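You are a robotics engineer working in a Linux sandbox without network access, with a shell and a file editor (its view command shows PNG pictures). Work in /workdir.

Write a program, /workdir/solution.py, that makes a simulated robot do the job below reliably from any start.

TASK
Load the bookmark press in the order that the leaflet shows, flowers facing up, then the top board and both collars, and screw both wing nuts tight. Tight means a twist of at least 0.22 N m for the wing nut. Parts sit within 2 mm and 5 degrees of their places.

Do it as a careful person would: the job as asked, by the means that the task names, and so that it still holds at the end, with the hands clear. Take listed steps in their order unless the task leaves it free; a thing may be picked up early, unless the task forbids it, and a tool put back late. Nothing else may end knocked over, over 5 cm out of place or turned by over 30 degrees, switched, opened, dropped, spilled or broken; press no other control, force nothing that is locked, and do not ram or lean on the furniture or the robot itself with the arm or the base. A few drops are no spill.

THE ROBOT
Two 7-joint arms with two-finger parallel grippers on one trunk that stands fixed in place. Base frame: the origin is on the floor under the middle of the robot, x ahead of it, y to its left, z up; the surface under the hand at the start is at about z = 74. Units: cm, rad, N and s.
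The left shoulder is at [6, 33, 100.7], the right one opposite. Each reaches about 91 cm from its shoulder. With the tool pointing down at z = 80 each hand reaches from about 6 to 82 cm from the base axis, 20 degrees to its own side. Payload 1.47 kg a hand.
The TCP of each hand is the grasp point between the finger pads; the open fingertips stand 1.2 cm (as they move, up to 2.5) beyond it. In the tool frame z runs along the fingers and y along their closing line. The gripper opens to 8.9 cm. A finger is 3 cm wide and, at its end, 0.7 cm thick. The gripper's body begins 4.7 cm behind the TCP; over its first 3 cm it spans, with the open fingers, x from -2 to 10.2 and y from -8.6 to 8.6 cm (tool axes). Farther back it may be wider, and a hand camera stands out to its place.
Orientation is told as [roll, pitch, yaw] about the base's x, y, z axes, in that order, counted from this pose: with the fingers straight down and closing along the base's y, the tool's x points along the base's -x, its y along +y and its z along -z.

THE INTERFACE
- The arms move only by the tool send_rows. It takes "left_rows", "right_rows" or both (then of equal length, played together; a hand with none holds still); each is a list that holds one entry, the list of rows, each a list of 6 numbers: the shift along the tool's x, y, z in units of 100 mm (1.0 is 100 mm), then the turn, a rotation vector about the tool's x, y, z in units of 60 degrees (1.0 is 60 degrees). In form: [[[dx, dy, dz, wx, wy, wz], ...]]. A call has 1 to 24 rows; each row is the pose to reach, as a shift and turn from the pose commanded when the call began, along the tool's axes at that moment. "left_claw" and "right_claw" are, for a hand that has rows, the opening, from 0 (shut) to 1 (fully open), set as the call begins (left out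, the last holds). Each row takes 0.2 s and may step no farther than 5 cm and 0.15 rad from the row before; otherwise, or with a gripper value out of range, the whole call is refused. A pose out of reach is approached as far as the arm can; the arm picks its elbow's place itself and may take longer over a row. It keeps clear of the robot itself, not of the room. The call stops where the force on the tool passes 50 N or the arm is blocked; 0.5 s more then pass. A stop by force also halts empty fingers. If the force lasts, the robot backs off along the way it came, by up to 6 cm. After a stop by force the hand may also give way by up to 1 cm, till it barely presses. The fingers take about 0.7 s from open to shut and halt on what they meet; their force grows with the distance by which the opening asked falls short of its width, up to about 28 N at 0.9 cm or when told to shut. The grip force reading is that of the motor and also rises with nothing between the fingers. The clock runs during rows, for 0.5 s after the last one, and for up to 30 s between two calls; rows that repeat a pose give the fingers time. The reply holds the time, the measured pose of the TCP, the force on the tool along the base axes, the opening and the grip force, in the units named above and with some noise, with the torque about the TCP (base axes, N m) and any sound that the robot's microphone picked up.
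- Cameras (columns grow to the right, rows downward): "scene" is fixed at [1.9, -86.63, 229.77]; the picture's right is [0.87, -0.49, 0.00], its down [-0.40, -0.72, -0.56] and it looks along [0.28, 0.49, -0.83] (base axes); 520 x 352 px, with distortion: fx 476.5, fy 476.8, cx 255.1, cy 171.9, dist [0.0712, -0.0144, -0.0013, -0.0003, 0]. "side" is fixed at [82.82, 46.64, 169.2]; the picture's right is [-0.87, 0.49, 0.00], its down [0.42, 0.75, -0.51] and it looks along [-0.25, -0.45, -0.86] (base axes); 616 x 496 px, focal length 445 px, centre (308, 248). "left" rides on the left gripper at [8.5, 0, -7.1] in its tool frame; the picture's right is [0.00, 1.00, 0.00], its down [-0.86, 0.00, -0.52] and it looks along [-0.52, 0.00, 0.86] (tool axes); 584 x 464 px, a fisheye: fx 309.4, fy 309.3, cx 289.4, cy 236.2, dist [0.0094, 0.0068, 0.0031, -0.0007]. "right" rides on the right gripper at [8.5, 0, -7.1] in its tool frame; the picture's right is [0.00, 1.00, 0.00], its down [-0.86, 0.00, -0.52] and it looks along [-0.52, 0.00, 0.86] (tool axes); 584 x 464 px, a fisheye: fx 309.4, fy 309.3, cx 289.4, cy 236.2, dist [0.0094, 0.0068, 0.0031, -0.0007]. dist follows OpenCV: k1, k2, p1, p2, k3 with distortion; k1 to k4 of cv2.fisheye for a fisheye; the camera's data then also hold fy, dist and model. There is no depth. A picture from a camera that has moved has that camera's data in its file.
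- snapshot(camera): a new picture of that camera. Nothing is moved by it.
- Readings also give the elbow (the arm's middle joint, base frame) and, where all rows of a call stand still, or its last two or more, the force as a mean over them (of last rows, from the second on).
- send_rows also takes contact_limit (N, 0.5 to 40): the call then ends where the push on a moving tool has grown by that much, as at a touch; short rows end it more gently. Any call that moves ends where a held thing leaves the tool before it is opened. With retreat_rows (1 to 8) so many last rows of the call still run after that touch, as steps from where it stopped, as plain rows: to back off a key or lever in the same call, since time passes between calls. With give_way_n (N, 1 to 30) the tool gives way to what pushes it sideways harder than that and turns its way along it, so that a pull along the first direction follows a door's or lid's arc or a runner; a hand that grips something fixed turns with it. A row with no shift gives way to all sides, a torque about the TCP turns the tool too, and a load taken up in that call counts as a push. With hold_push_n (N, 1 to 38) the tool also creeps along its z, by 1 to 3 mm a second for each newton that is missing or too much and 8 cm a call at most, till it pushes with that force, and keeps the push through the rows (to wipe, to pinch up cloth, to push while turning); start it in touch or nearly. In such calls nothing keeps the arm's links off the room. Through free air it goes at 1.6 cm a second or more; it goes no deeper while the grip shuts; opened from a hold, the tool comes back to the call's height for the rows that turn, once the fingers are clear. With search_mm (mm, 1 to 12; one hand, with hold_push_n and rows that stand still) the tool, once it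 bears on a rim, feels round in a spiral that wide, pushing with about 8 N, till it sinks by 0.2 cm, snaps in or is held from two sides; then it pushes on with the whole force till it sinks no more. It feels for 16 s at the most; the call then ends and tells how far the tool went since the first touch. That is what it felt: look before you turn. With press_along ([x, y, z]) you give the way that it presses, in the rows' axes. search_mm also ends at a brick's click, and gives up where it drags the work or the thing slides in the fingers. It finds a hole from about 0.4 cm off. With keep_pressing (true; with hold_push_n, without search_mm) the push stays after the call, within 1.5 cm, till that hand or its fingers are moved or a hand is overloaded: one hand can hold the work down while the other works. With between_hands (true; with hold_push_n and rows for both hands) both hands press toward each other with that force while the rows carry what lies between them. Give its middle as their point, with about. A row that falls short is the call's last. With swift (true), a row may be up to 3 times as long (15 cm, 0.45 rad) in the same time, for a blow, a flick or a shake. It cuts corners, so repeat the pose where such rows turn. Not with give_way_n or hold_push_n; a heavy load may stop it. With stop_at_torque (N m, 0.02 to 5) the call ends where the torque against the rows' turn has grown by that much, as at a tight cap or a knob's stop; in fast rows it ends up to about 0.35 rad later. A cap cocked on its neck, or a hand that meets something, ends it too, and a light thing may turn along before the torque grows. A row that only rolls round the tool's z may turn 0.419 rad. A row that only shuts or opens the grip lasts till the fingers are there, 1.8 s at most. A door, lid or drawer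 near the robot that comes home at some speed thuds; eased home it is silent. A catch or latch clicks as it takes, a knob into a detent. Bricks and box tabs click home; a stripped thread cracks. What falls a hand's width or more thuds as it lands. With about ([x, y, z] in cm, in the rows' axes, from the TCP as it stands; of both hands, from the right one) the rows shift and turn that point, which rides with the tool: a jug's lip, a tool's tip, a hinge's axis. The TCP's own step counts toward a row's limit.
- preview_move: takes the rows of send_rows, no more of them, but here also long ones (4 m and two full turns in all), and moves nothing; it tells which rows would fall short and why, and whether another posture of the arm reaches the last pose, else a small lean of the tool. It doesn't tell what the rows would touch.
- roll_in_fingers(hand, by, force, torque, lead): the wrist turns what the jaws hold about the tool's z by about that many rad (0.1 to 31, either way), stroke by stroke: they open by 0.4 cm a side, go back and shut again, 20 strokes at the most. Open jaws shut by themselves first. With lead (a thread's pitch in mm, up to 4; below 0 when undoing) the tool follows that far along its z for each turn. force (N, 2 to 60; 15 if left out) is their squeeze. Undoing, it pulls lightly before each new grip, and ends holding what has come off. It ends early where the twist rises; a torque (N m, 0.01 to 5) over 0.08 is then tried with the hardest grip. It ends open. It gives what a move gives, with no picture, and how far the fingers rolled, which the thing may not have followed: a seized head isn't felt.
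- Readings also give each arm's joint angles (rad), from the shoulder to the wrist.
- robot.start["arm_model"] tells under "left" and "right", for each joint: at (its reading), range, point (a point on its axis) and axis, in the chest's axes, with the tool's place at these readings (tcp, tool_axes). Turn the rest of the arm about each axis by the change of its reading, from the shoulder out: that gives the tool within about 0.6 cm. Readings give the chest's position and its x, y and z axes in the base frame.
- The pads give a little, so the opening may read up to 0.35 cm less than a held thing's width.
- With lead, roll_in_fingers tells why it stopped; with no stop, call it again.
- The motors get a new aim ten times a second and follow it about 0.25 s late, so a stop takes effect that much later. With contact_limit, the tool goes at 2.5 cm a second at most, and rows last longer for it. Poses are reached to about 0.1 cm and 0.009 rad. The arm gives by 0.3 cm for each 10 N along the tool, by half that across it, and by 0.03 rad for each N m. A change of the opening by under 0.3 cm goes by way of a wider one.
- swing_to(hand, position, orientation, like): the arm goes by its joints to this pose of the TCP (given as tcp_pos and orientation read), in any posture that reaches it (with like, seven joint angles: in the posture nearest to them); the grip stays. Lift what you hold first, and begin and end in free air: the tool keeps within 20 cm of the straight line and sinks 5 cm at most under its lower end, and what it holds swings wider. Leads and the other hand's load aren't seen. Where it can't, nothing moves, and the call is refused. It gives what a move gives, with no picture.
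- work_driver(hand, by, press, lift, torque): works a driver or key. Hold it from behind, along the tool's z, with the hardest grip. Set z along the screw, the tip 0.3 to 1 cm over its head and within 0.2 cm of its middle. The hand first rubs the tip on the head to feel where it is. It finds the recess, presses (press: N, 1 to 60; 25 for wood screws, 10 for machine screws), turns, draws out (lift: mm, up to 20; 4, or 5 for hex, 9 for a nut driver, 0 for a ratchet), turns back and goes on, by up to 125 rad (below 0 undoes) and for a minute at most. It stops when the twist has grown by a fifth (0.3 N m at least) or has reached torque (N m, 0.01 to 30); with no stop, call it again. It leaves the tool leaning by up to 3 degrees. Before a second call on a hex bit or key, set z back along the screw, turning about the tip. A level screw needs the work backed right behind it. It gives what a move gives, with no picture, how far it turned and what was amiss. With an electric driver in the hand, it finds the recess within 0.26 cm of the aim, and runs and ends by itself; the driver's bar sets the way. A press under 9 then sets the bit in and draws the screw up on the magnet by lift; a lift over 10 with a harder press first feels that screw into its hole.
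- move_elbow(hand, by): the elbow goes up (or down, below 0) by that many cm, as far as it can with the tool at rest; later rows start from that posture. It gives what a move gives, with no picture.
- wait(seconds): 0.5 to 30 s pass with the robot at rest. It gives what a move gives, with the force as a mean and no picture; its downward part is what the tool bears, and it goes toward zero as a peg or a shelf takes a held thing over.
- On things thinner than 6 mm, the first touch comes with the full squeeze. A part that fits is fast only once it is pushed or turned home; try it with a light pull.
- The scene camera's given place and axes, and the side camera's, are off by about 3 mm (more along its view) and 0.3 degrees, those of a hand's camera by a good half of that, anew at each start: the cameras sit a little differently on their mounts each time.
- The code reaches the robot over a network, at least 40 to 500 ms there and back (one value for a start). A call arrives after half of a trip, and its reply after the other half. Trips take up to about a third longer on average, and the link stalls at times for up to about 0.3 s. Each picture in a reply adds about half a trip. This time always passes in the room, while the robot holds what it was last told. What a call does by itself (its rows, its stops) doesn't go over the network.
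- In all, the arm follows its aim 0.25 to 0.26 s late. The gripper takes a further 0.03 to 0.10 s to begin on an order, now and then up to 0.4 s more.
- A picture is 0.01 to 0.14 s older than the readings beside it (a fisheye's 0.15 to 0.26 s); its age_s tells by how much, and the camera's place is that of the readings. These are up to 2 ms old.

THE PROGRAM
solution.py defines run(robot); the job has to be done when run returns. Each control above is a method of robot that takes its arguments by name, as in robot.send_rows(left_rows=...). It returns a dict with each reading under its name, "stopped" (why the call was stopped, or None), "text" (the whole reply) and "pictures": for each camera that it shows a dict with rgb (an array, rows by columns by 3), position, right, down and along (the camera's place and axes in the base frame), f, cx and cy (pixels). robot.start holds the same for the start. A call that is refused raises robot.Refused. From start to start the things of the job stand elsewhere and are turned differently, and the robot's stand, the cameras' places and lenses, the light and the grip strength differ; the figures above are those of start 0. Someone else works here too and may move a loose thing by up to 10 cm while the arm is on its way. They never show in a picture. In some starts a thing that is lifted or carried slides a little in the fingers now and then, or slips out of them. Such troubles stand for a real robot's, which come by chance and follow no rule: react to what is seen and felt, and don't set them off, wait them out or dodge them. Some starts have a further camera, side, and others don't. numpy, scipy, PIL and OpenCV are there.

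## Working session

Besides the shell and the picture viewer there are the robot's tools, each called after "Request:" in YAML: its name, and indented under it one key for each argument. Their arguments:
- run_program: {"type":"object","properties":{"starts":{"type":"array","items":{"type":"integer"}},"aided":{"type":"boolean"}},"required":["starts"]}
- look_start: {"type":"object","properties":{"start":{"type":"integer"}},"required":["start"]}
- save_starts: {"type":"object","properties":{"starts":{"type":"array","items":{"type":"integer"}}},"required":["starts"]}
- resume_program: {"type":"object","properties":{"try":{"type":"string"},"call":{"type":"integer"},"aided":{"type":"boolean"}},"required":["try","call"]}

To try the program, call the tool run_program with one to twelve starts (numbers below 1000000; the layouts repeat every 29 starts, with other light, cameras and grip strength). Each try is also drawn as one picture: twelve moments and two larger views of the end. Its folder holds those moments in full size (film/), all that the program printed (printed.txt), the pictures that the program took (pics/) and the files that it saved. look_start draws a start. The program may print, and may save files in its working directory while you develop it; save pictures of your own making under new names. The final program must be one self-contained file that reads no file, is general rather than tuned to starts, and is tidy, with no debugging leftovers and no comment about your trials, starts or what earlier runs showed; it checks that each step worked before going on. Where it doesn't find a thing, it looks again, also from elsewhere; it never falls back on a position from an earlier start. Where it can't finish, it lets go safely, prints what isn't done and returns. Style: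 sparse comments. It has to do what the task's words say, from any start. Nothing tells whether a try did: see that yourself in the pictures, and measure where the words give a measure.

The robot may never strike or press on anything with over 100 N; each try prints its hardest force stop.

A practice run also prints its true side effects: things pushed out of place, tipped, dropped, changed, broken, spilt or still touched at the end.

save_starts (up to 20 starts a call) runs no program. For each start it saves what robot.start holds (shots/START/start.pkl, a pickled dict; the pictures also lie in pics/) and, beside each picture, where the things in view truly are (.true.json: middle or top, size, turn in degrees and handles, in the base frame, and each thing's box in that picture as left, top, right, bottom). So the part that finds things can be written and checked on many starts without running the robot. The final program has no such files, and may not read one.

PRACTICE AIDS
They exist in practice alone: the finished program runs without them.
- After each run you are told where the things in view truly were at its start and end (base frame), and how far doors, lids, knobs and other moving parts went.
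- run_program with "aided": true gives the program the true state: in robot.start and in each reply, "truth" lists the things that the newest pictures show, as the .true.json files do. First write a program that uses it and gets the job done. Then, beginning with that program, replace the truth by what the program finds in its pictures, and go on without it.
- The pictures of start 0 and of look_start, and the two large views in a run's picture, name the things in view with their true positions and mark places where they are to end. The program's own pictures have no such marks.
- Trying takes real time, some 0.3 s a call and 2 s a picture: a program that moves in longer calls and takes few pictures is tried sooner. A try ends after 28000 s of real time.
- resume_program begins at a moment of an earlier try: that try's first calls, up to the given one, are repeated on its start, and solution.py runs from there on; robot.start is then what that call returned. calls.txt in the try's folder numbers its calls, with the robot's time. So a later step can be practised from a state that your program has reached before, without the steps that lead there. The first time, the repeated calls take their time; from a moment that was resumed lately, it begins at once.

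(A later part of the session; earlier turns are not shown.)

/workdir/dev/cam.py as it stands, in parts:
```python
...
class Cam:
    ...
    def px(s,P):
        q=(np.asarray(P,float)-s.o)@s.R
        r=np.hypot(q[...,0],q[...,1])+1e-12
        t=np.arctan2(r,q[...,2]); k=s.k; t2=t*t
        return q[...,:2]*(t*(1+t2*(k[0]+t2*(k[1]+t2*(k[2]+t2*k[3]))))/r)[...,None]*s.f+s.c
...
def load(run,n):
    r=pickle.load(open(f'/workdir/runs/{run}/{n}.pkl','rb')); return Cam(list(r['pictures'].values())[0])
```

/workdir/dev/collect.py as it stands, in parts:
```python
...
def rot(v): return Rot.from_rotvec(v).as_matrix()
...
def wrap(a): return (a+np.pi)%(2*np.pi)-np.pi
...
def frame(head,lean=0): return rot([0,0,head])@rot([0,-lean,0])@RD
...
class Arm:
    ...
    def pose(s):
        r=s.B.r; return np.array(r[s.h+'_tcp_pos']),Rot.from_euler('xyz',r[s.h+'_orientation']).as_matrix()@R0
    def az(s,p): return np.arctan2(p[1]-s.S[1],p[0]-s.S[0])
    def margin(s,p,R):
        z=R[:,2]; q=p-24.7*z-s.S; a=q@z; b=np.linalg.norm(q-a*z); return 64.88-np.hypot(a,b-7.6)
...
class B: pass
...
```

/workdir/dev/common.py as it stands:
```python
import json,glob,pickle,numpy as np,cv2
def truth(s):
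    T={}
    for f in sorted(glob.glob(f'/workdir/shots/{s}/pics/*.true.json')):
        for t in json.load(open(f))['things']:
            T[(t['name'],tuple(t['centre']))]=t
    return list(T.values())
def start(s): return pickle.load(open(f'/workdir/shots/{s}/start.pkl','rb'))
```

View /workdir/start0/pics/000_side.png

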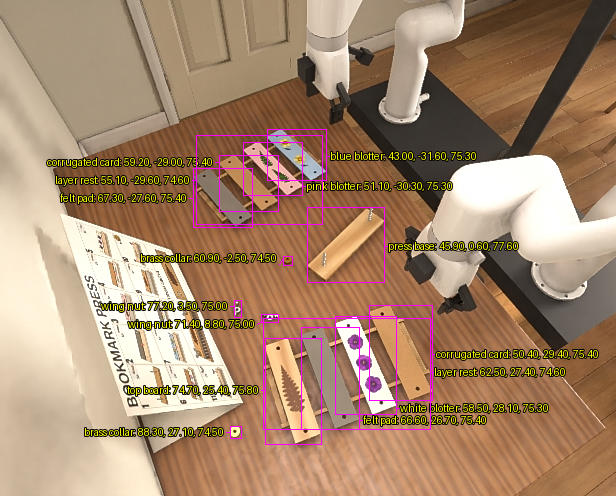

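```bash
cd /workdir && cat > /tmp/v.py <<'E'
import pickle,cv2,numpy as np,sys
s=int(sys.argv[1])
D=pickle.load(open(f'runs/006_start{s}/D.pkl','rb'))
print([(d['tag'],d['h']) for d in D])
ims=[d['pic']['rgb'][...,::-1] for d in D if d['tag']=='survey']
cv2.imwrite('view/a.png',np.vstack([np.hstack(ims[0:3]),np.hstack(ims[3:6]),np.hstack(ims[6:8]+[ims[0]*0])]))
for t in D[-1]['truth']: print({k:v for k,v in t.items() if k!='box'})
print({k:v for k,v in D[0]['pic'].items() if k!='rgb'})
E
python /tmp/v.py 30; cat dev/ba0.py; cat dev/kin.py
```

```text
[('survey', 'left'), ('survey', 'left'), ('survey', 'left'), ('survey', 'left'), ('press base', 'left'), ('top board', 'left'), ('brass collar', 'left'), ('wing nut', 'left'), ('survey', 'right'), ('survey', 'right'), ('survey', 'right'), ('survey', 'right'), ('brass collar', 'right'), ('wing nut', 'right')]
{'name': 'press base', 'centre': [62.5, 11.7, 77.6], 'size': [23.0, 5.8, 7.3], 'yaw': 9.0, 'tilt': 0, 'foot_top_z': [74.0, 81.3]}
{'name': 'felt pad', 'centre': [58.8, 36.0, 75.4], 'size': [20.6, 5.2, 0.5], 'yaw': -82.0, 'tilt': 0, 'foot_top_z': [75.2, 75.7]}
{'name': 'pink blotter', 'centre': [51.0, -22.0, 75.3], 'size': [20.6, 5.2, 0.3], 'yaw': -91.0, 'tilt': 0, 'foot_top_z': [75.2, 75.5]}
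{'name': 'corrugated card', 'centre': [42.6, 33.7, 75.4], 'size': [20.6, 5.2, 0.4], 'yaw': -82.0, 'tilt': 0, 'foot_top_z': [75.2, 75.6]}
{'name': 'white blotter', 'centre': [50.7, 34.9, 75.3], 'size': [20.6, 5.2, 0.3], 'yaw': -82.0, 'tilt': 0, 'foot_top_z': [75.2, 75.5]}
{'name': 'corrugated card', 'centre': [59.2, -22.1, 75.4], 'size': [20.6, 5.2, 0.4], 'yaw': -91.0, 'tilt': 0, 'foot_top_z': [75.2, 75.6]}
{'name': 'blue blotter', 'centre': [42.8, -21.9, 75.3], 'size': [20.6, 5.2, 0.3], 'yaw': -91.0, 'tilt': 0, 'foot_top_z': [75.2, 75.5]}
{'name': 'felt pad', 'centre': [67.4, -22.2, 75.4], 'size': [20.6, 5.2, 0.5], 'yaw': -91.0, 'tilt': 0, 'foot_top_z': [75.2, 75.7]}
{'name': 'top board', 'centre': [70.3, 43.9, 75.8], 'size': [20.6, 5.2, 1.2], 'yaw': 61.0, 'tilt': 8, 'foot_top_z': [74.0, 77.6]}
{'name': 'brass collar', 'centre': [39.8, -5.0, 74.5], 'size': [2.0, 2.0, 1.0], 'yaw': -176.0, 'tilt': 0, 'foot_top_z': [74.0, 75.0]}
{'name': 'brass collar', 'centre': [43.6, 7.7, 74.5], 'size': [2.0, 2.0, 1.0], 'yaw': -95.0, 'tilt': 0, 'foot_top_z': [74.0, 75.0]}
{'name': 'wing nut', 'centre': [39.3, 4.2, 75.0], 'size': [3.8, 1.5, 2.1], 'yaw': 97.0, 'tilt': 0, 'foot_top_z': [74.0, 76.1]}
{'name': 'wing nut', 'centre': [70.0, -2.4, 75.0], 'size': [3.8, 1.5, 2.1], 'yaw': -107.0, 'tilt': 0, 'foot_top_z': [74.0, 76.1]}
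{'name': 'layer rest', 'centre': [54.8, 35.4, 74.6], 'size': [13.2, 33.0, 1.2], 'yaw': -82.0, 'tilt': 0, 'foot_top_z': [74.0, 75.2]}
{'name': 'layer rest', 'centre': [55.1, -22.0, 74.6], 'size': [13.2, 33.0, 1.2], 'yaw': -91.0, 'tilt': 0, 'foot_top_z': [74.0, 75.2]}
{'name': 'leaflet', 'centre': [89.1, 6.0, 87.3], 'size': [42.0, 19.3, 26.5], 'yaw': -90.0, 'tilt': 0, 'foot_top_z': [74.0, 100.5]}
{'name': 'lantern roof', 'centre': [70.5, 87.5, 76.7], 'size': [16.7, 14.4, 5.4], 'yaw': -90.0, 'tilt': 0, 'foot_top_z': [74.0, 79.4]}
{'position': array([ 54.78,  35.85, 111.73]), 'right': array([-6.0e-04, -1.0e+00, -1.8e-03]), 'down': array([-9.030e-01, -3.000e-04,  4.296e-01]), 'along': array([-0.4296,  0.0019, -0.903 ]), 'f': 309.4, 'cx': 289.4, 'cy': 236.2, 'fy': 309.3, 'dist': array([ 0.0094,  0.0068,  0.0031, -0.0007]), 'model': 'fisheye', 'age_s': 0.2}
import sys; sys.path.insert(0,'dev')
from cam import *; from mini import pose; from kin import *
from scipy.ndimage import map_coordinates
from scipy.optimize import least_squares
import copy
np.set_printoptions(precision=3,suppress=True,linewidth=160)
D=pickle.load(open('runs/005_start0/D.pkl','rb'))
M0=np.array([[0,1,0],[-.8557,0,-.5174],[-.5174,0,.8557]]).T; m0=np.array([8.5,0,-7.1])
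cams=[Cam(p) for p,r in D]; tools=[pose(r,'right') for p,r in D]
for c,(t,R) in list(zip(cams,tools))[24:]: print(t,c.o,R.T@(c.o-t),logR((R@M0).T@c.R)*1000)
lay=[[43,-31.6,75.5,-81],[51.1,-30.3,75.5,-81],[59.2,-29,75.6,-81],[67.3,-27.6,75.7,-81]]
def model(hs=8.8,hr=.425):
    P=[];T=[]
    for s in(-1,1):
        for x in np.linspace(-9.8,9.8,30): P.append([x,2.6*s,0]);T.append([1,0,0])
        for y in np.linspace(-2.2,2.2,10): P.append([10.3*s,y,0]);T.append([0,1,0])
        for a in np.arange(12)*np.pi/6: P.append([hs*s+hr*np.cos(a),hr*np.sin(a),0]);T.append([-np.sin(a),np.cos(a),0])
    return np.array(P),np.array(T)
P0,T0=model()
def mk(i,x,mode):
    c=copy.copy(cams[i]); t,R=tools[i]
    if mode in(1,3): c.o=t+R@m0
    if mode==1: c.R=R@M0
    c.o=c.o+c.R@x[:3]; c.R=c.R@rot(x[3:6]); return c
def world(l,P): return P@rot([0,0,l[3]]).T+l[:3]
def measure(c,l,L):
    P=world(l,P0);Q=world(l,P0+T0*.05); u=c.px(P); t=c.px(Q)-u; t/=np.linalg.norm(t,axis=1)[:,None]; n=t[:,::-1]*[1,-1]
    s=np.arange(-L,L+.01,.5); G=u[:,None,None]+n[:,None,None]*s[None,:,None,None]+t[:,None,None]*np.array([-1,0,1])[None,None,:,None]
    im=c.rgb.astype(np.float32); pr=np.stack([map_coordinates(im[...,k],[G[...,1],G[...,0]],order=1).mean(2) for k in range(3)],-1)
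    g=np.linalg.norm(pr[:,2:]-pr[:,:-2],axis=-1); k=np.clip(g.argmax(1),1,g.shape[1]-2); I=np.arange(len(k))
    a,b,d=g[I,k-1],g[I,k],g[I,k+1]; o=s[1:-1][k]+.25*(a-d)/np.minimum(a-2*b+d,-1e-3)
    ok=(b>10)&(abs(o)<L-1)&(u[:,1]>8)&(u[:,0]>30)&(u[:,0]<554)&((u[:,1]<270)|((abs(u[:,0]-289)<95)&(u[:,1]<405)))
    # only silhouettes
    cl=(c.o-l[:3])@rot([0,0,l[3]]); out=np.where(T0[:,0:1]==1,P0*[0,1,0],P0*[1,0,0]); rim=(abs(abs(P0[:,1])-2.6)<1e-6)|(abs(abs(P0[:,0])-10.3)<1e-6)
    ok&=~rim|(((cl-P0)*out).sum(1)<0)
    return np.where(ok)[0],(u+n*o[:,None])[ok],n[ok]
for mode in(0,1,3):
    x=np.r_[np.zeros(6),np.array([[*l[:3],np.radians(l[3])] for l in lay]).ravel()]
    for L in(9,4,3):
        obs=[(i,j,*measure(mk(i,x,mode),x[6+4*j:10+4*j],L)) for i in range(25) for j in range(4)]
        def res(x,obs=obs):
            C=[mk(i,x,mode) for i in range(len(cams))]
            return np.concatenate([((C[i].px(world(x[6+4*j:10+4*j],P0[k]))-u)*n).sum(1) for i,j,k,u,n in obs])
        x=least_squares(res,x,loss='cauchy',f_scale=.7,max_nfev=10).x
    r=res(x); print(mode,len(r),'med',np.median(abs(r)),x[:3],x[3:6]*57.3,x[6:].reshape(4,4))
    # per picture correction
    E=[]
    for i in range(len(cams)):
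        c=mk(i,x,mode); ob=[(j,*measure(c,x[6+4*j:10+4*j],3)) for j in range(4)]
        def r1(d):
            e=copy.copy(c); e.o=c.o+d[:3]; e.R=rot(d[3:])@c.R
            return np.concatenate([((e.px(world(x[6+4*j:10+4*j],P0[k]))-u)*n).sum(1) for j,k,u,n in ob])
        d=least_squares(r1,np.zeros(6),loss='cauchy',f_scale=.7); E.append([*(d.x[:3]+np.cross(d.x[3:],[0,0,75.5-c.o[2]])),*d.x[3:]*1000,np.median(abs(d.fun))])
    E=np.array(E); print(E[:25].std(0),E[24:].std(0),E[:,6].mean())
import numpy as np
from scipy.spatial.transform import Rotation as Rot
def rot(v): return Rot.from_rotvec(v).as_matrix()
def logR(R): return Rot.from_matrix(R).as_rotvec()
class Kin:
    def __init__(s,start,h):
        m=start['arm_model'][h]; c=np.array(start['chest position']); A=np.array(start['chest axes']).T
        s.at=np.array(m['at']); s.rng=np.array(m['range'])
        s.pt=np.array(m['point'])@A.T+c; s.ax=np.array(m['axis'])@A.T; s.ax/=np.linalg.norm(s.ax,axis=1)[:,None]
        s.tcp=A@m['tcp']+c; s.R=A@np.array(m['tool_axes']).T
    def fk(s,q):
        R=np.eye(3); t=np.zeros(3); P=[];Ax=[]
        for p,a,d in zip(s.pt,s.ax,q-s.at):
            P.append(R@p+t); Ax.append(R@a)
            Ri=rot(a*d); t=t+R@(p-Ri@p); R=R@Ri
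        return R@s.tcp+t,R@s.R,np.array(P),np.array(Ax)
    def ik(s,p,R,q,it=60):
        q=np.array(q,float)
        for i in range(it):
            p0,R0,P,A=s.fk(q)
            e=np.r_[(p-p0)/30,logR(R@R0.T)]
            J=np.vstack([np.cross(A,p0-P).T/30,A.T])
            Ji=J.T@np.linalg.inv(J@J.T+1e-4*np.eye(6))
            n=np.zeros(7); n[2]=-q[2]; n[4]=-q[4]*.3
            d=Ji@e+.3*(n-Ji@J@n)
            q+=d*min(1,.3/np.abs(d).max())
        return q,np.linalg.norm(e)
```

View /workdir/view/a.png

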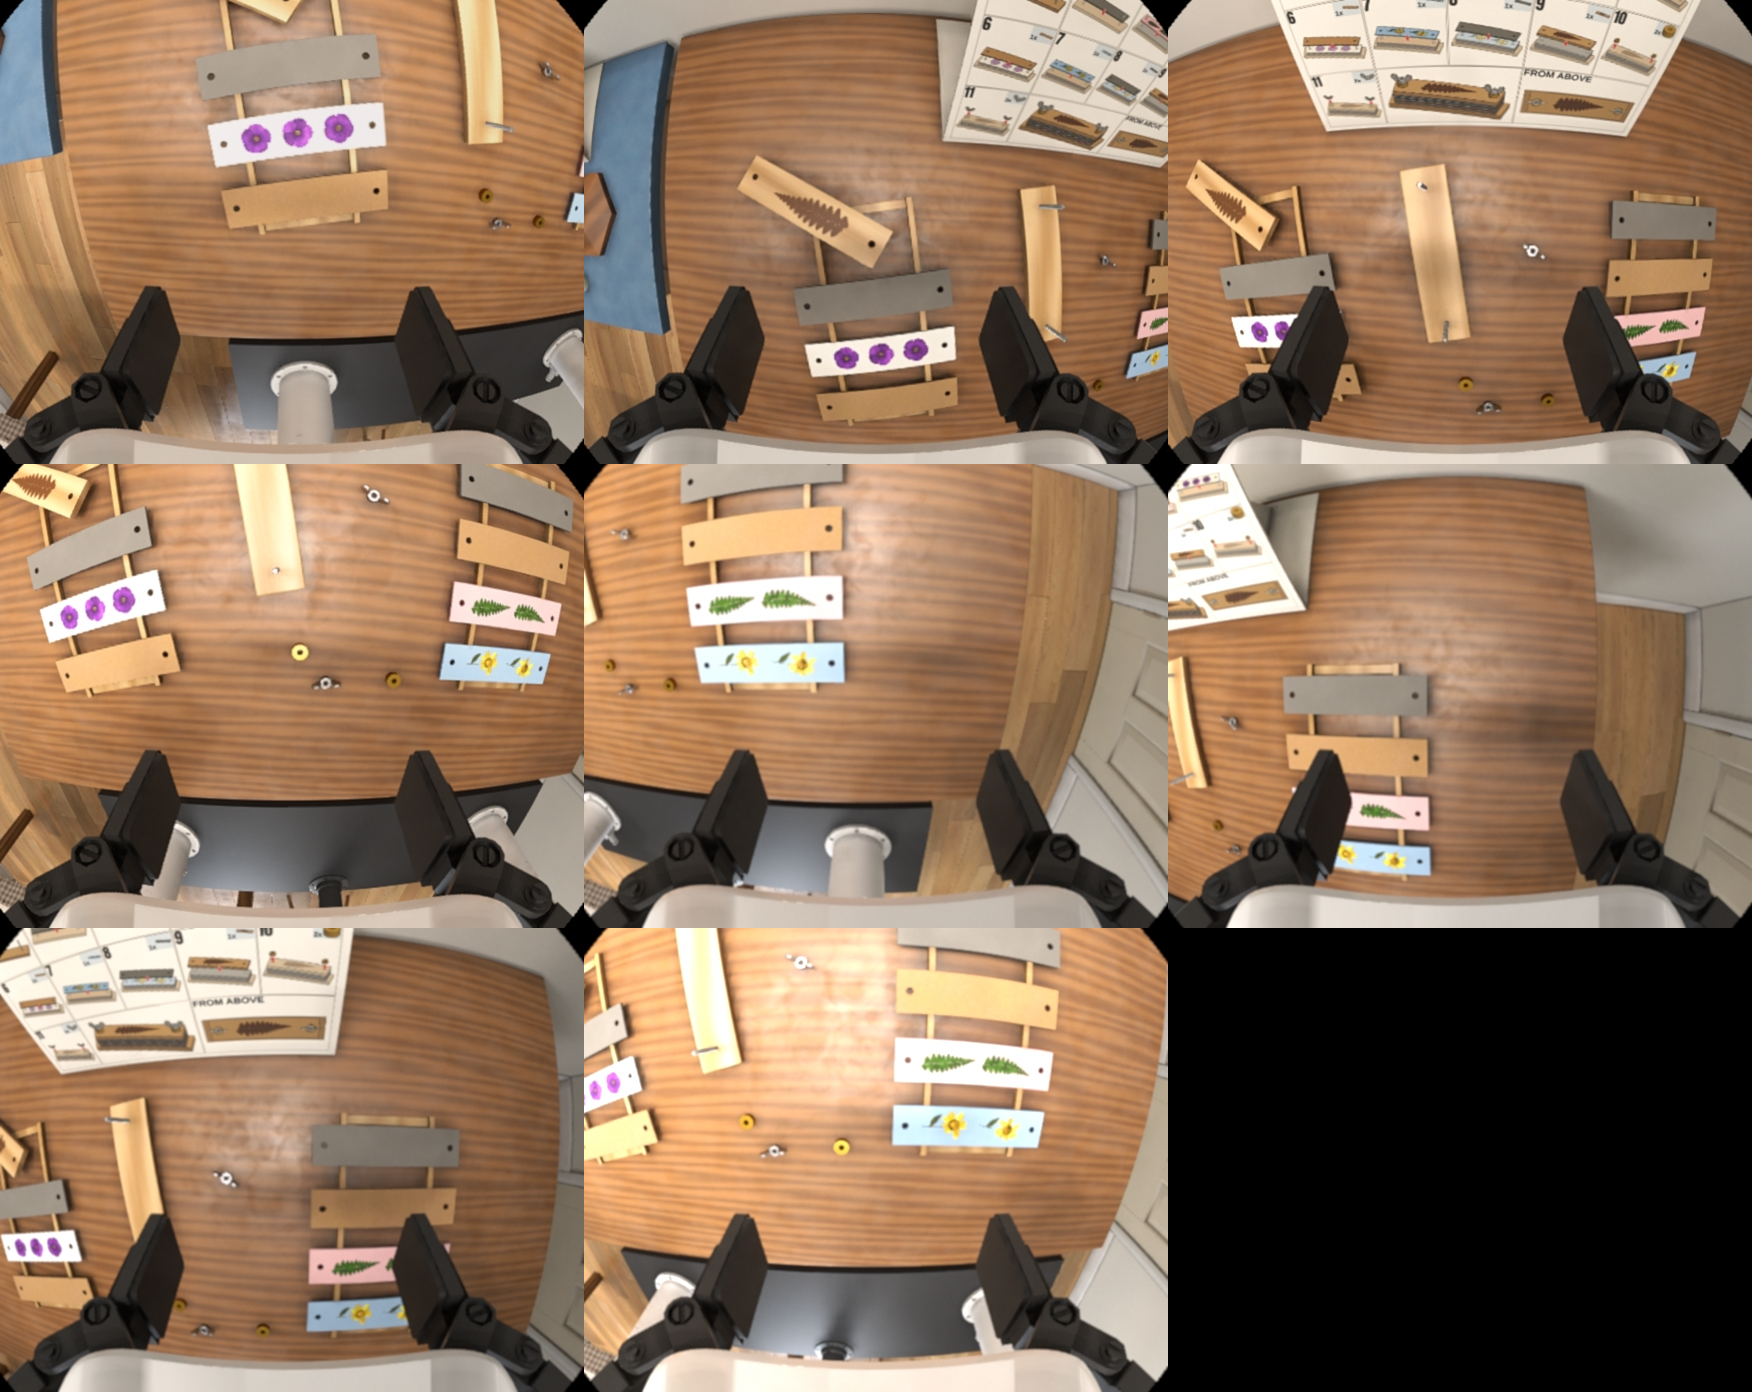

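```bash
cd /workdir && cat > /tmp/v.py <<'E'
import pickle,cv2,numpy as np,sys
ims=[]
for s in range(30,42):
    D=pickle.load(open(f'runs/006_start{s}/D.pkl','rb'))
    S=[d['pic']['rgb'][...,::-1] for d in D if d['tag']=='survey']
    ims.append(cv2.resize(S[2],None,fx=.8,fy=.8,interpolation=cv2.INTER_AREA))
    print(s,[(t['centre'],t['size'],t['yaw']) for t in D[-1]['truth'] if t['name']=='leaflet'],[(t['name'],t['centre']) for t in D[-1]['truth'] if t['name'] not in('leaflet','press base','felt pad','pink blotter','white blotter','blue blotter','corrugated card','top board','brass collar','wing nut','layer rest')])
cv2.imwrite('view/a.png',np.vstack([np.hstack(ims[i:i+4]) for i in (0,4,8)]))
E
python /tmp/v.py; python - <<'E'
import sys; sys.path.insert(0,'/workdir/dev')
from common import *
for s in range(29):
    print(s,[(t['centre'],t['size'],t['yaw']) for t in truth(s) if t['name']=='leaflet'], list(start(s)['pictures']))
E
```

```text
30 [([89.1, 6.0, 87.3], [42.0, 19.3, 26.5], -90.0)] [('lantern roof', [70.5, 87.5, 76.7])]
31 [([94.1, -4.0, 87.3], [42.0, 19.3, 26.5], -90.0)] []
32 [([90.1, 14.8, 87.3], [42.0, 19.3, 26.5], -90.0)] []
33 [([89.5, 3.1, 87.3], [42.0, 19.3, 26.5], -90.0)] []
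34 [([94.1, -9.0, 87.3], [42.0, 19.3, 26.5], -90.0)] []
35 [([89.5, 3.9, 87.3], [42.0, 19.3, 26.5], -91.0)] []
36 [([99.1, 11.0, 87.3], [42.0, 19.3, 26.5], -90.0)] []
37 [([89.1, -9.0, 87.3], [42.0, 19.3, 26.5], -90.0)] []
38 [([89.8, 6.8, 87.3], [42.0, 19.3, 26.5], -90.0)] [('lantern roof', [70.5, 87.5, 76.7])]
39 [([89.1, 6.0, 87.3], [42.0, 19.3, 26.5], -90.0)] []
40 [([94.1, -9.0, 87.3], [42.0, 19.3, 26.5], -90.0)] [('lantern roof', [75.5, 72.5, 76.7])]
41 [([90.1, -4.7, 87.3], [42.0, 19.3, 26.5], -90.0)] []
0 [] ['scene', 'right', 'left', 'side']
1 [] ['scene', 'right', 'left', 'side']
2 [] ['scene', 'right', 'left', 'side']
3 [] ['scene', 'right', 'left', 'side']
4 [] ['scene', 'right', 'left', 'side']
5 [] ['scene', 'right', 'left', 'side']
6 [] ['scene', 'right', 'left', 'side']
7 [] ['scene', 'right', 'left', 'side']
8 [] ['scene', 'right', 'left', 'side']
9 [] ['scene', 'right', 'left', 'side']
10 [] ['scene', 'right', 'left', 'side']
11 [] ['scene', 'right', 'left', 'side']
12 [] ['scene', 'right', 'left', 'side']
13 [] ['scene', 'right', 'left', 'side']
14 [] ['scene', 'right', 'left', 'side']
15 [] ['scene', 'right', 'left', 'side']
16 [] ['scene', 'right', 'left', 'side']
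17 [] ['scene', 'right', 'left', 'side']
18 [] ['scene', 'right', 'left', 'side']
19 [] ['scene', 'right', 'left', 'side']
20 [] ['scene', 'right', 'left', 'side']
21 [] ['scene', 'right', 'left', 'side']
22 [] ['scene', 'right', 'left', 'side']
23 [] ['scene', 'right', 'left', 'side']
24 [] ['scene', 'right', 'left', 'side']
25 [] ['scene', 'right', 'left', 'side']
26 [] ['scene', 'right', 'left', 'side']
27 [] ['scene', 'right', 'left', 'side']
28 [] ['scene', 'right', 'left', 'side']
```

View /workdir/view/a.png

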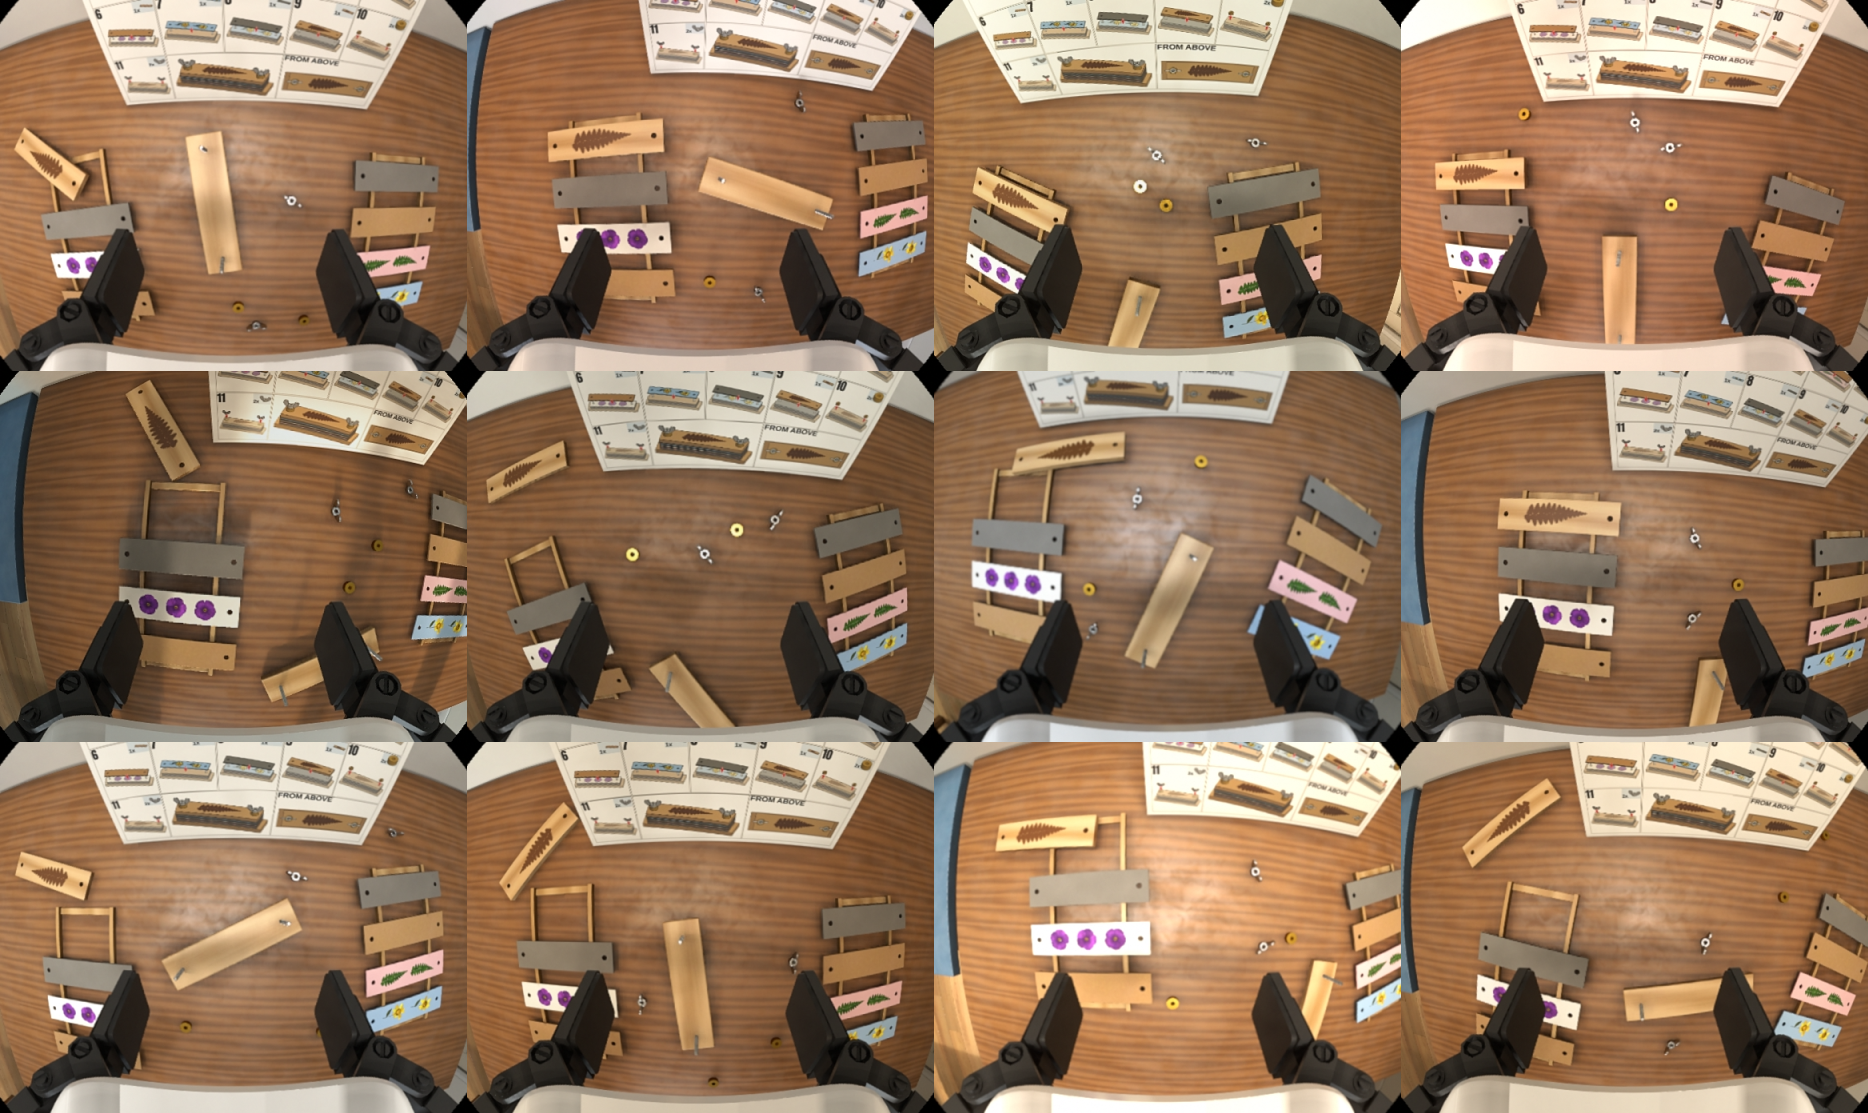

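```bash
cd /workdir && cat > /tmp/g.py <<'E'
import sys; sys.path.insert(0,'dev')
from common import *; from collect import *
np.set_printoptions(precision=1,suppress=True)
a=Arm(None,'left')
for s in range(29):
    T=truth(s); t=[t for t in T if t['name']=='top board'][0]; rest=max([t for t in T if t['name']=='layer rest'],key=lambda t:t['centre'][1])
    c=np.array(t['centre']); yaw=np.radians(t['yaw']); ry=np.radians(rest['yaw'])+np.pi/2
    rel=rot([0,0,-ry])@(c-rest['centre'])
    out=[]
    for name,offs,skews,rolls in(('plain',[0],[0],[0]),('off',[-6,0,6],[0],[0]),('roll',[-6,0,6],[0],[-.12,.12]),('skew',[-7,0,7],[-.45,0,.45],[-.1,.1])):
        best=(-99,)
        for o in offs:
          for sk in skews:
            for ro in rolls:
              for fl in(0,np.pi):
                for ln in np.arange(0,.81,.1):
                    R=frame(yaw+fl+sk,ln)@rot([ro,0,0]); tip=c+o*np.array([np.cos(yaw),np.sin(yaw),0]); tip[2]=t['foot_top_z'][0]+.2
                    p=tip-R[:,2]*2.2+R[:,0]*(1.5 if ln>0 else 0)
                    if abs(wrap(yaw+fl+sk-a.az(p)))>2.6: continue
                    m=a.margin(p,R)
                    if m>best[0]: best=(m,ln)
        out.append('%s %5.1f %.1f'%(name,*best))
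    d=c-a.S
    print(s,c,'yaw %4d tilt %2d'%(t['yaw'],t['tilt']),'d %.1f ang %2.0f'%(np.hypot(*d[:2]),abs(np.degrees(wrap(2*(yaw-a.az(c)))/2))),'rel',rel[:2],'%4.0f'%np.degrees(wrap(2*(yaw-ry))/2),' | '.join(out))
E
python /tmp/g.py
```

```text
0 [74.7 25.4 75.8] yaw  -99 tilt  0 d 69.1 ang 87 rel [12.4 -0.1]  -90 plain   3.4 0.2 | off   3.4 0.4 | roll   6.6 0.2 | skew  12.5 0.8
1 [70.3 43.9 75.8] yaw   61 tilt  8 d 65.2 ang 51 rel [16.5  6.3]   53 plain  15.8 0.8 | off  18.1 0.8 | roll  20.6 0.8 | skew  24.7 0.8
2 [73.  24.7 75.8] yaw  -87 tilt  0 d 67.5 ang 80 rel [12.3  0.1]  -90 plain   6.0 0.5 | off   6.0 0.5 | roll   9.2 0.3 | skew  15.1 0.8
3 [62.8 35.8 75.8] yaw -111 tilt  0 d 56.9 ang 66 rel [12.3  0. ]  -90 plain  19.9 0.8 | off  20.3 0.6 | roll  23.3 0.7 | skew  29.2 0.8
4 [67.6 37.1 75.8] yaw  -90 tilt  0 d 61.7 ang 86 rel [12.3  0. ]  -90 plain  10.9 0.2 | off  10.9 0.4 | roll  14.0 0.2 | skew  19.9 0.8
5 [88.1 21.3 74.6] yaw   29 tilt  0 d 82.9 ang 37 rel [26.5  5.5]   33 plain   1.5 0.8 | off   5.6 0.8 | roll   7.3 0.8 | skew   9.6 0.8
6 [81.9 42.8 74.6] yaw  -76 tilt  0 d 76.5 ang 83 rel [30.9 -2.7]   86 plain  -3.5 0.4 | off  -3.5 0.2 | roll  -0.4 0.2 | skew   5.4 0.8
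7 [83.4 25.9 75.3] yaw   92 tilt 15 d 77.7 ang 83 rel [19.  -8.8]  -82 plain  -4.6 0.4 | off  -4.6 0.2 | roll  -1.5 0.2 | skew   4.3 0.8
8 [72.1 21.  75.8] yaw  -95 tilt  0 d 67.2 ang 85 rel [12.3  0.1]  -90 plain   5.6 0.3 | off   5.6 0.3 | roll   8.8 0.3 | skew  14.7 0.8
9 [76.1 44.4 74.6] yaw   72 tilt  0 d 71.0 ang 63 rel [23.1  8.8]   74 plain   7.2 0.8 | off   8.3 0.8 | roll  11.2 0.8 | skew  16.5 0.8
10 [79.7 39.4 74.6] yaw  133 tilt  0 d 74.0 ang 52 rel [23.4  6. ]  -47 plain   7.2 0.8 | off   9.6 0.8 | roll  12.1 0.8 | skew  16.2 0.8
11 [82.1 30.2 75.6] yaw  -94 tilt  6 d 76.2 ang 88 rel [36.7 61.2]   71 plain  -3.6 0.2 | off  -3.6 0.2 | roll  -0.5 0.2 | skew   5.3 0.8
12 [84.5 31.1 74.6] yaw  124 tilt  0 d 78.5 ang 55 rel [27.   9.6]  -44 plain   2.1 0.8 | off   4.3 0.8 | roll   6.9 0.8 | skew  11.3 0.8
13 [86.8 31.8 74.9] yaw  -97 tilt  3 d 80.8 ang 84 rel [20.4  5. ]   73 plain  -7.9 0.4 | off  -7.9 0.2 | roll  -4.7 0.2 | skew   1.1 0.8
14 [86.5 26.4 74.9] yaw  177 tilt  1 d 80.8 ang  2 rel [25.8  2. ]   -7 plain   6.4 0.8 | off  12.2 0.8 | roll  12.2 0.8 | skew  13.2 0.8
15 [69.2 21.2 75.8] yaw -105 tilt  0 d 64.3 ang 86 rel [12.3  0.1]  -90 plain   8.4 0.2 | off   8.4 0.5 | roll  11.5 0.1 | skew  17.4 0.8
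16 [81.  32.4 74.6] yaw  138 tilt  0 d 75.0 ang 42 rel [23.1 14.2]  -30 plain   8.4 0.8 | off  12.0 0.8 | roll  14.0 0.8 | skew  16.8 0.8
17 [65.9 28.9 75.8] yaw -100 tilt  0 d 60.0 ang 84 rel [12.3 -0.1]  -90 plain  12.8 0.3 | off  12.8 0.3 | roll  15.9 0.3 | skew  21.8 0.8
18 [82.  36.  74.9] yaw   38 tilt  1 d 76.1 ang 36 rel [26.1  4.4]   28 plain   8.4 0.8 | off  12.6 0.8 | roll  14.2 0.8 | skew  16.4 0.8
19 [75.4 40.  75.6] yaw  -96 tilt  5 d 69.8 ang 78 rel [14.   8.9]   82 plain   4.1 0.5 | off   4.2 0.4 | roll   7.3 0.4 | skew  13.1 0.8
20 [75.3 30.  75.8] yaw  -86 tilt  0 d 69.4 ang 84 rel [16.4  3. ]   85 plain   3.5 0.4 | off   3.5 0.4 | roll   6.7 0.1 | skew  12.6 0.8
21 [80.3 38.1 75.5] yaw  173 tilt 22 d 74.5 ang 11 rel [18.7  7.3]   -1 plain  12.3 0.8 | off  18.0 0.8 | roll  18.3 0.8 | skew  19.2 0.8
22 [90.2 45.4 74.6] yaw  -96 tilt  0 d 85.1 ang 76 rel [23.9 10.7]  -87 plain -10.3 0.7 | off -10.1 0.6 | roll  -7.0 0.6 | skew  -0.9 0.8
23 [82.3 25.1 74.9] yaw -178 tilt  2 d 76.7 ang  8 rel [21.7 -3.6]   -6 plain  10.3 0.8 | off  16.0 0.8 | roll  16.2 0.8 | skew  17.1 0.8
24 [74.7 21.  75.8] yaw  -96 tilt  0 d 69.7 ang 86 rel [12.3 -0.1]  -90 plain   2.9 0.2 | off   2.9 0.5 | roll   6.1 0.1 | skew  12.0 0.8
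25 [69.6 20.1 75.8] yaw -107 tilt  0 d 64.9 ang 84 rel [12.2 -0. ]  -90 plain   7.9 0.3 | off   7.9 0.3 | roll  11.1 0.3 | skew  17.0 0.8
26 [86.2 32.  74.6] yaw   46 tilt  0 d 80.2 ang 47 rel [20.1 44. ]   61 plain   2.3 0.8 | off   5.4 0.8 | roll   7.6 0.8 | skew  11.1 0.8
27 [66.8 34.  75.8] yaw  -85 tilt  0 d 60.8 ang 86 rel [12.3  0.1]  -90 plain  11.8 0.2 | off  11.8 0.4 | roll  15.0 0.2 | skew  20.8 0.8
28 [83.1 36.6 74.6] yaw  112 tilt  0 d 77.2 ang 71 rel [23.8 -0.6]  -82 plain  -1.1 0.8 | off  -0.6 0.7 | roll   2.4 0.7 | skew   8.3 0.8
```

```bash
cd /workdir && cat > /tmp/v.py <<'E'
import pickle,cv2,numpy as np,sys
ims=[]
for s,tag in((30,'press base'),(31,'press base'),(34,'press base'),(36,'top board'),(32,'wing nut'),(33,'brass collar')):
    D=pickle.load(open(f'runs/006_start{s}/D.pkl','rb'))
    ims.append([d['pic']['rgb'][...,::-1] for d in D if d['tag']==tag][0])
cv2.imwrite('view/a.png',np.vstack([np.hstack(ims[i:i+3]) for i in (0,3)]))
E
python /tmp/v.py
```

```text
(no output)
```

View /workdir/view/a.png

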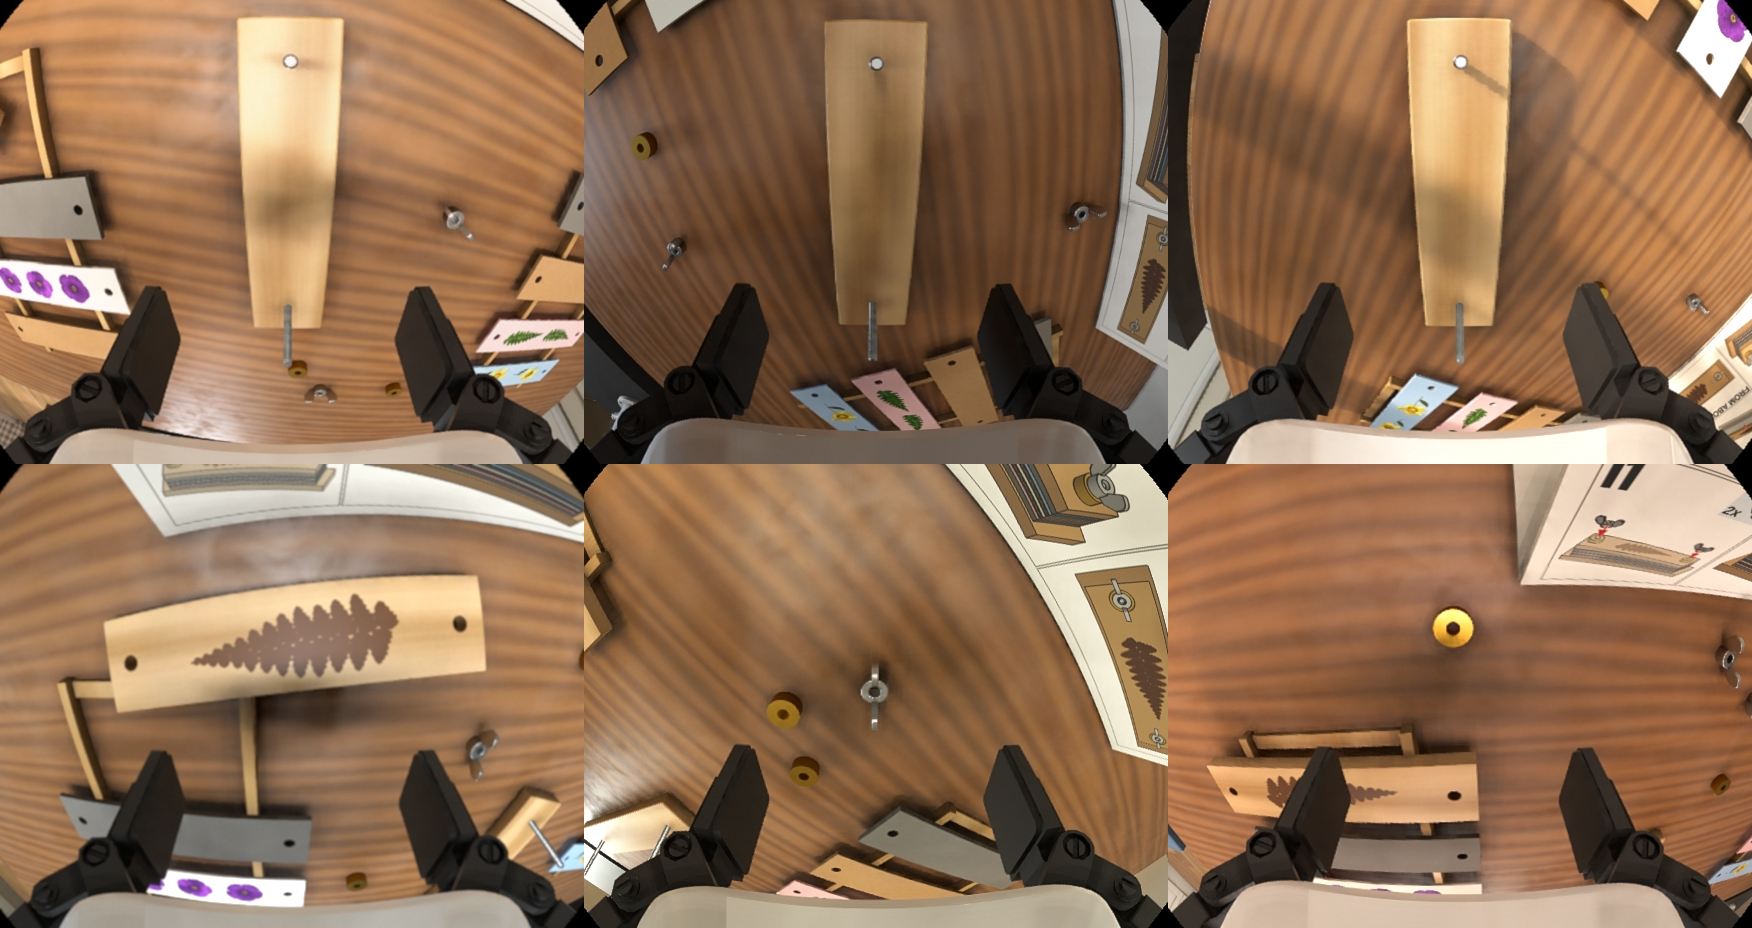

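```bash
cd /workdir && cat > /tmp/v.py <<'E'
import sys; sys.path.insert(0,'dev')
from cam import *
from collect import *
ims=[]
def crop(c,P,r=1):
    u=c.px(P); d=np.linalg.norm(P-c.o); h=2.6*309/d
    M=np.array([[h/110,0,u[0]-h],[0,h/110,u[1]-h]])
    return cv2.warpAffine(c.rgb[...,::-1].copy(),M,(220,220),flags=cv2.INTER_CUBIC|cv2.WARP_INVERSE_MAP)
for s in range(30,42):
    D=pickle.load(open(f'runs/006_start{s}/D.pkl','rb'))
    for d in D:
        if d['tag']=='survey': continue
        c=Cam(d['pic'])
        for t in d['truth']:
            if t['name']=='wing nut':
                P=np.array(t['centre']); u=c.px(P)
                if np.linalg.norm(P-c.o)<21 and 30<u[1]<270 and 40<u[0]<540: ims.append(crop(c,P))
print(len(ims)); ims=ims[:32]; ims+=[ims[0]*0]*(32-len(ims))
cv2.imwrite('view/a.png',np.vstack([np.hstack(ims[i:i+8]) for i in (0,8,16,24)]))
# finger side view
D=pickle.load(open('runs/006_start30/D.pkl','rb')); d=D[4]; c=Cam(d['pic']); b=B(); b.r=d['r']; p,R=Arm(b,'left').pose()
Y,Z=np.meshgrid(np.arange(-10,10,.025),np.arange(3,-7,-.025)); P=p+np.stack([Y*0+1.5,Y,Z],-1)@R.T; uv=c.px(P).astype(np.float32)
im=cv2.remap(c.rgb[...,::-1].copy(),uv[...,0],uv[...,1],cv2.INTER_CUBIC); im=(255*(im/255)**.5).astype(np.uint8)
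for y in range(-10,10): im[:,(y+10)*40]=(255,0,0) if y else (0,0,255)
for z in range(0,10): im[z*40]=(255,0,0) if z!=3 else (0,0,255)
cv2.imwrite('view/b.png',im)
E
python /tmp/v.py
```

```text
46
```

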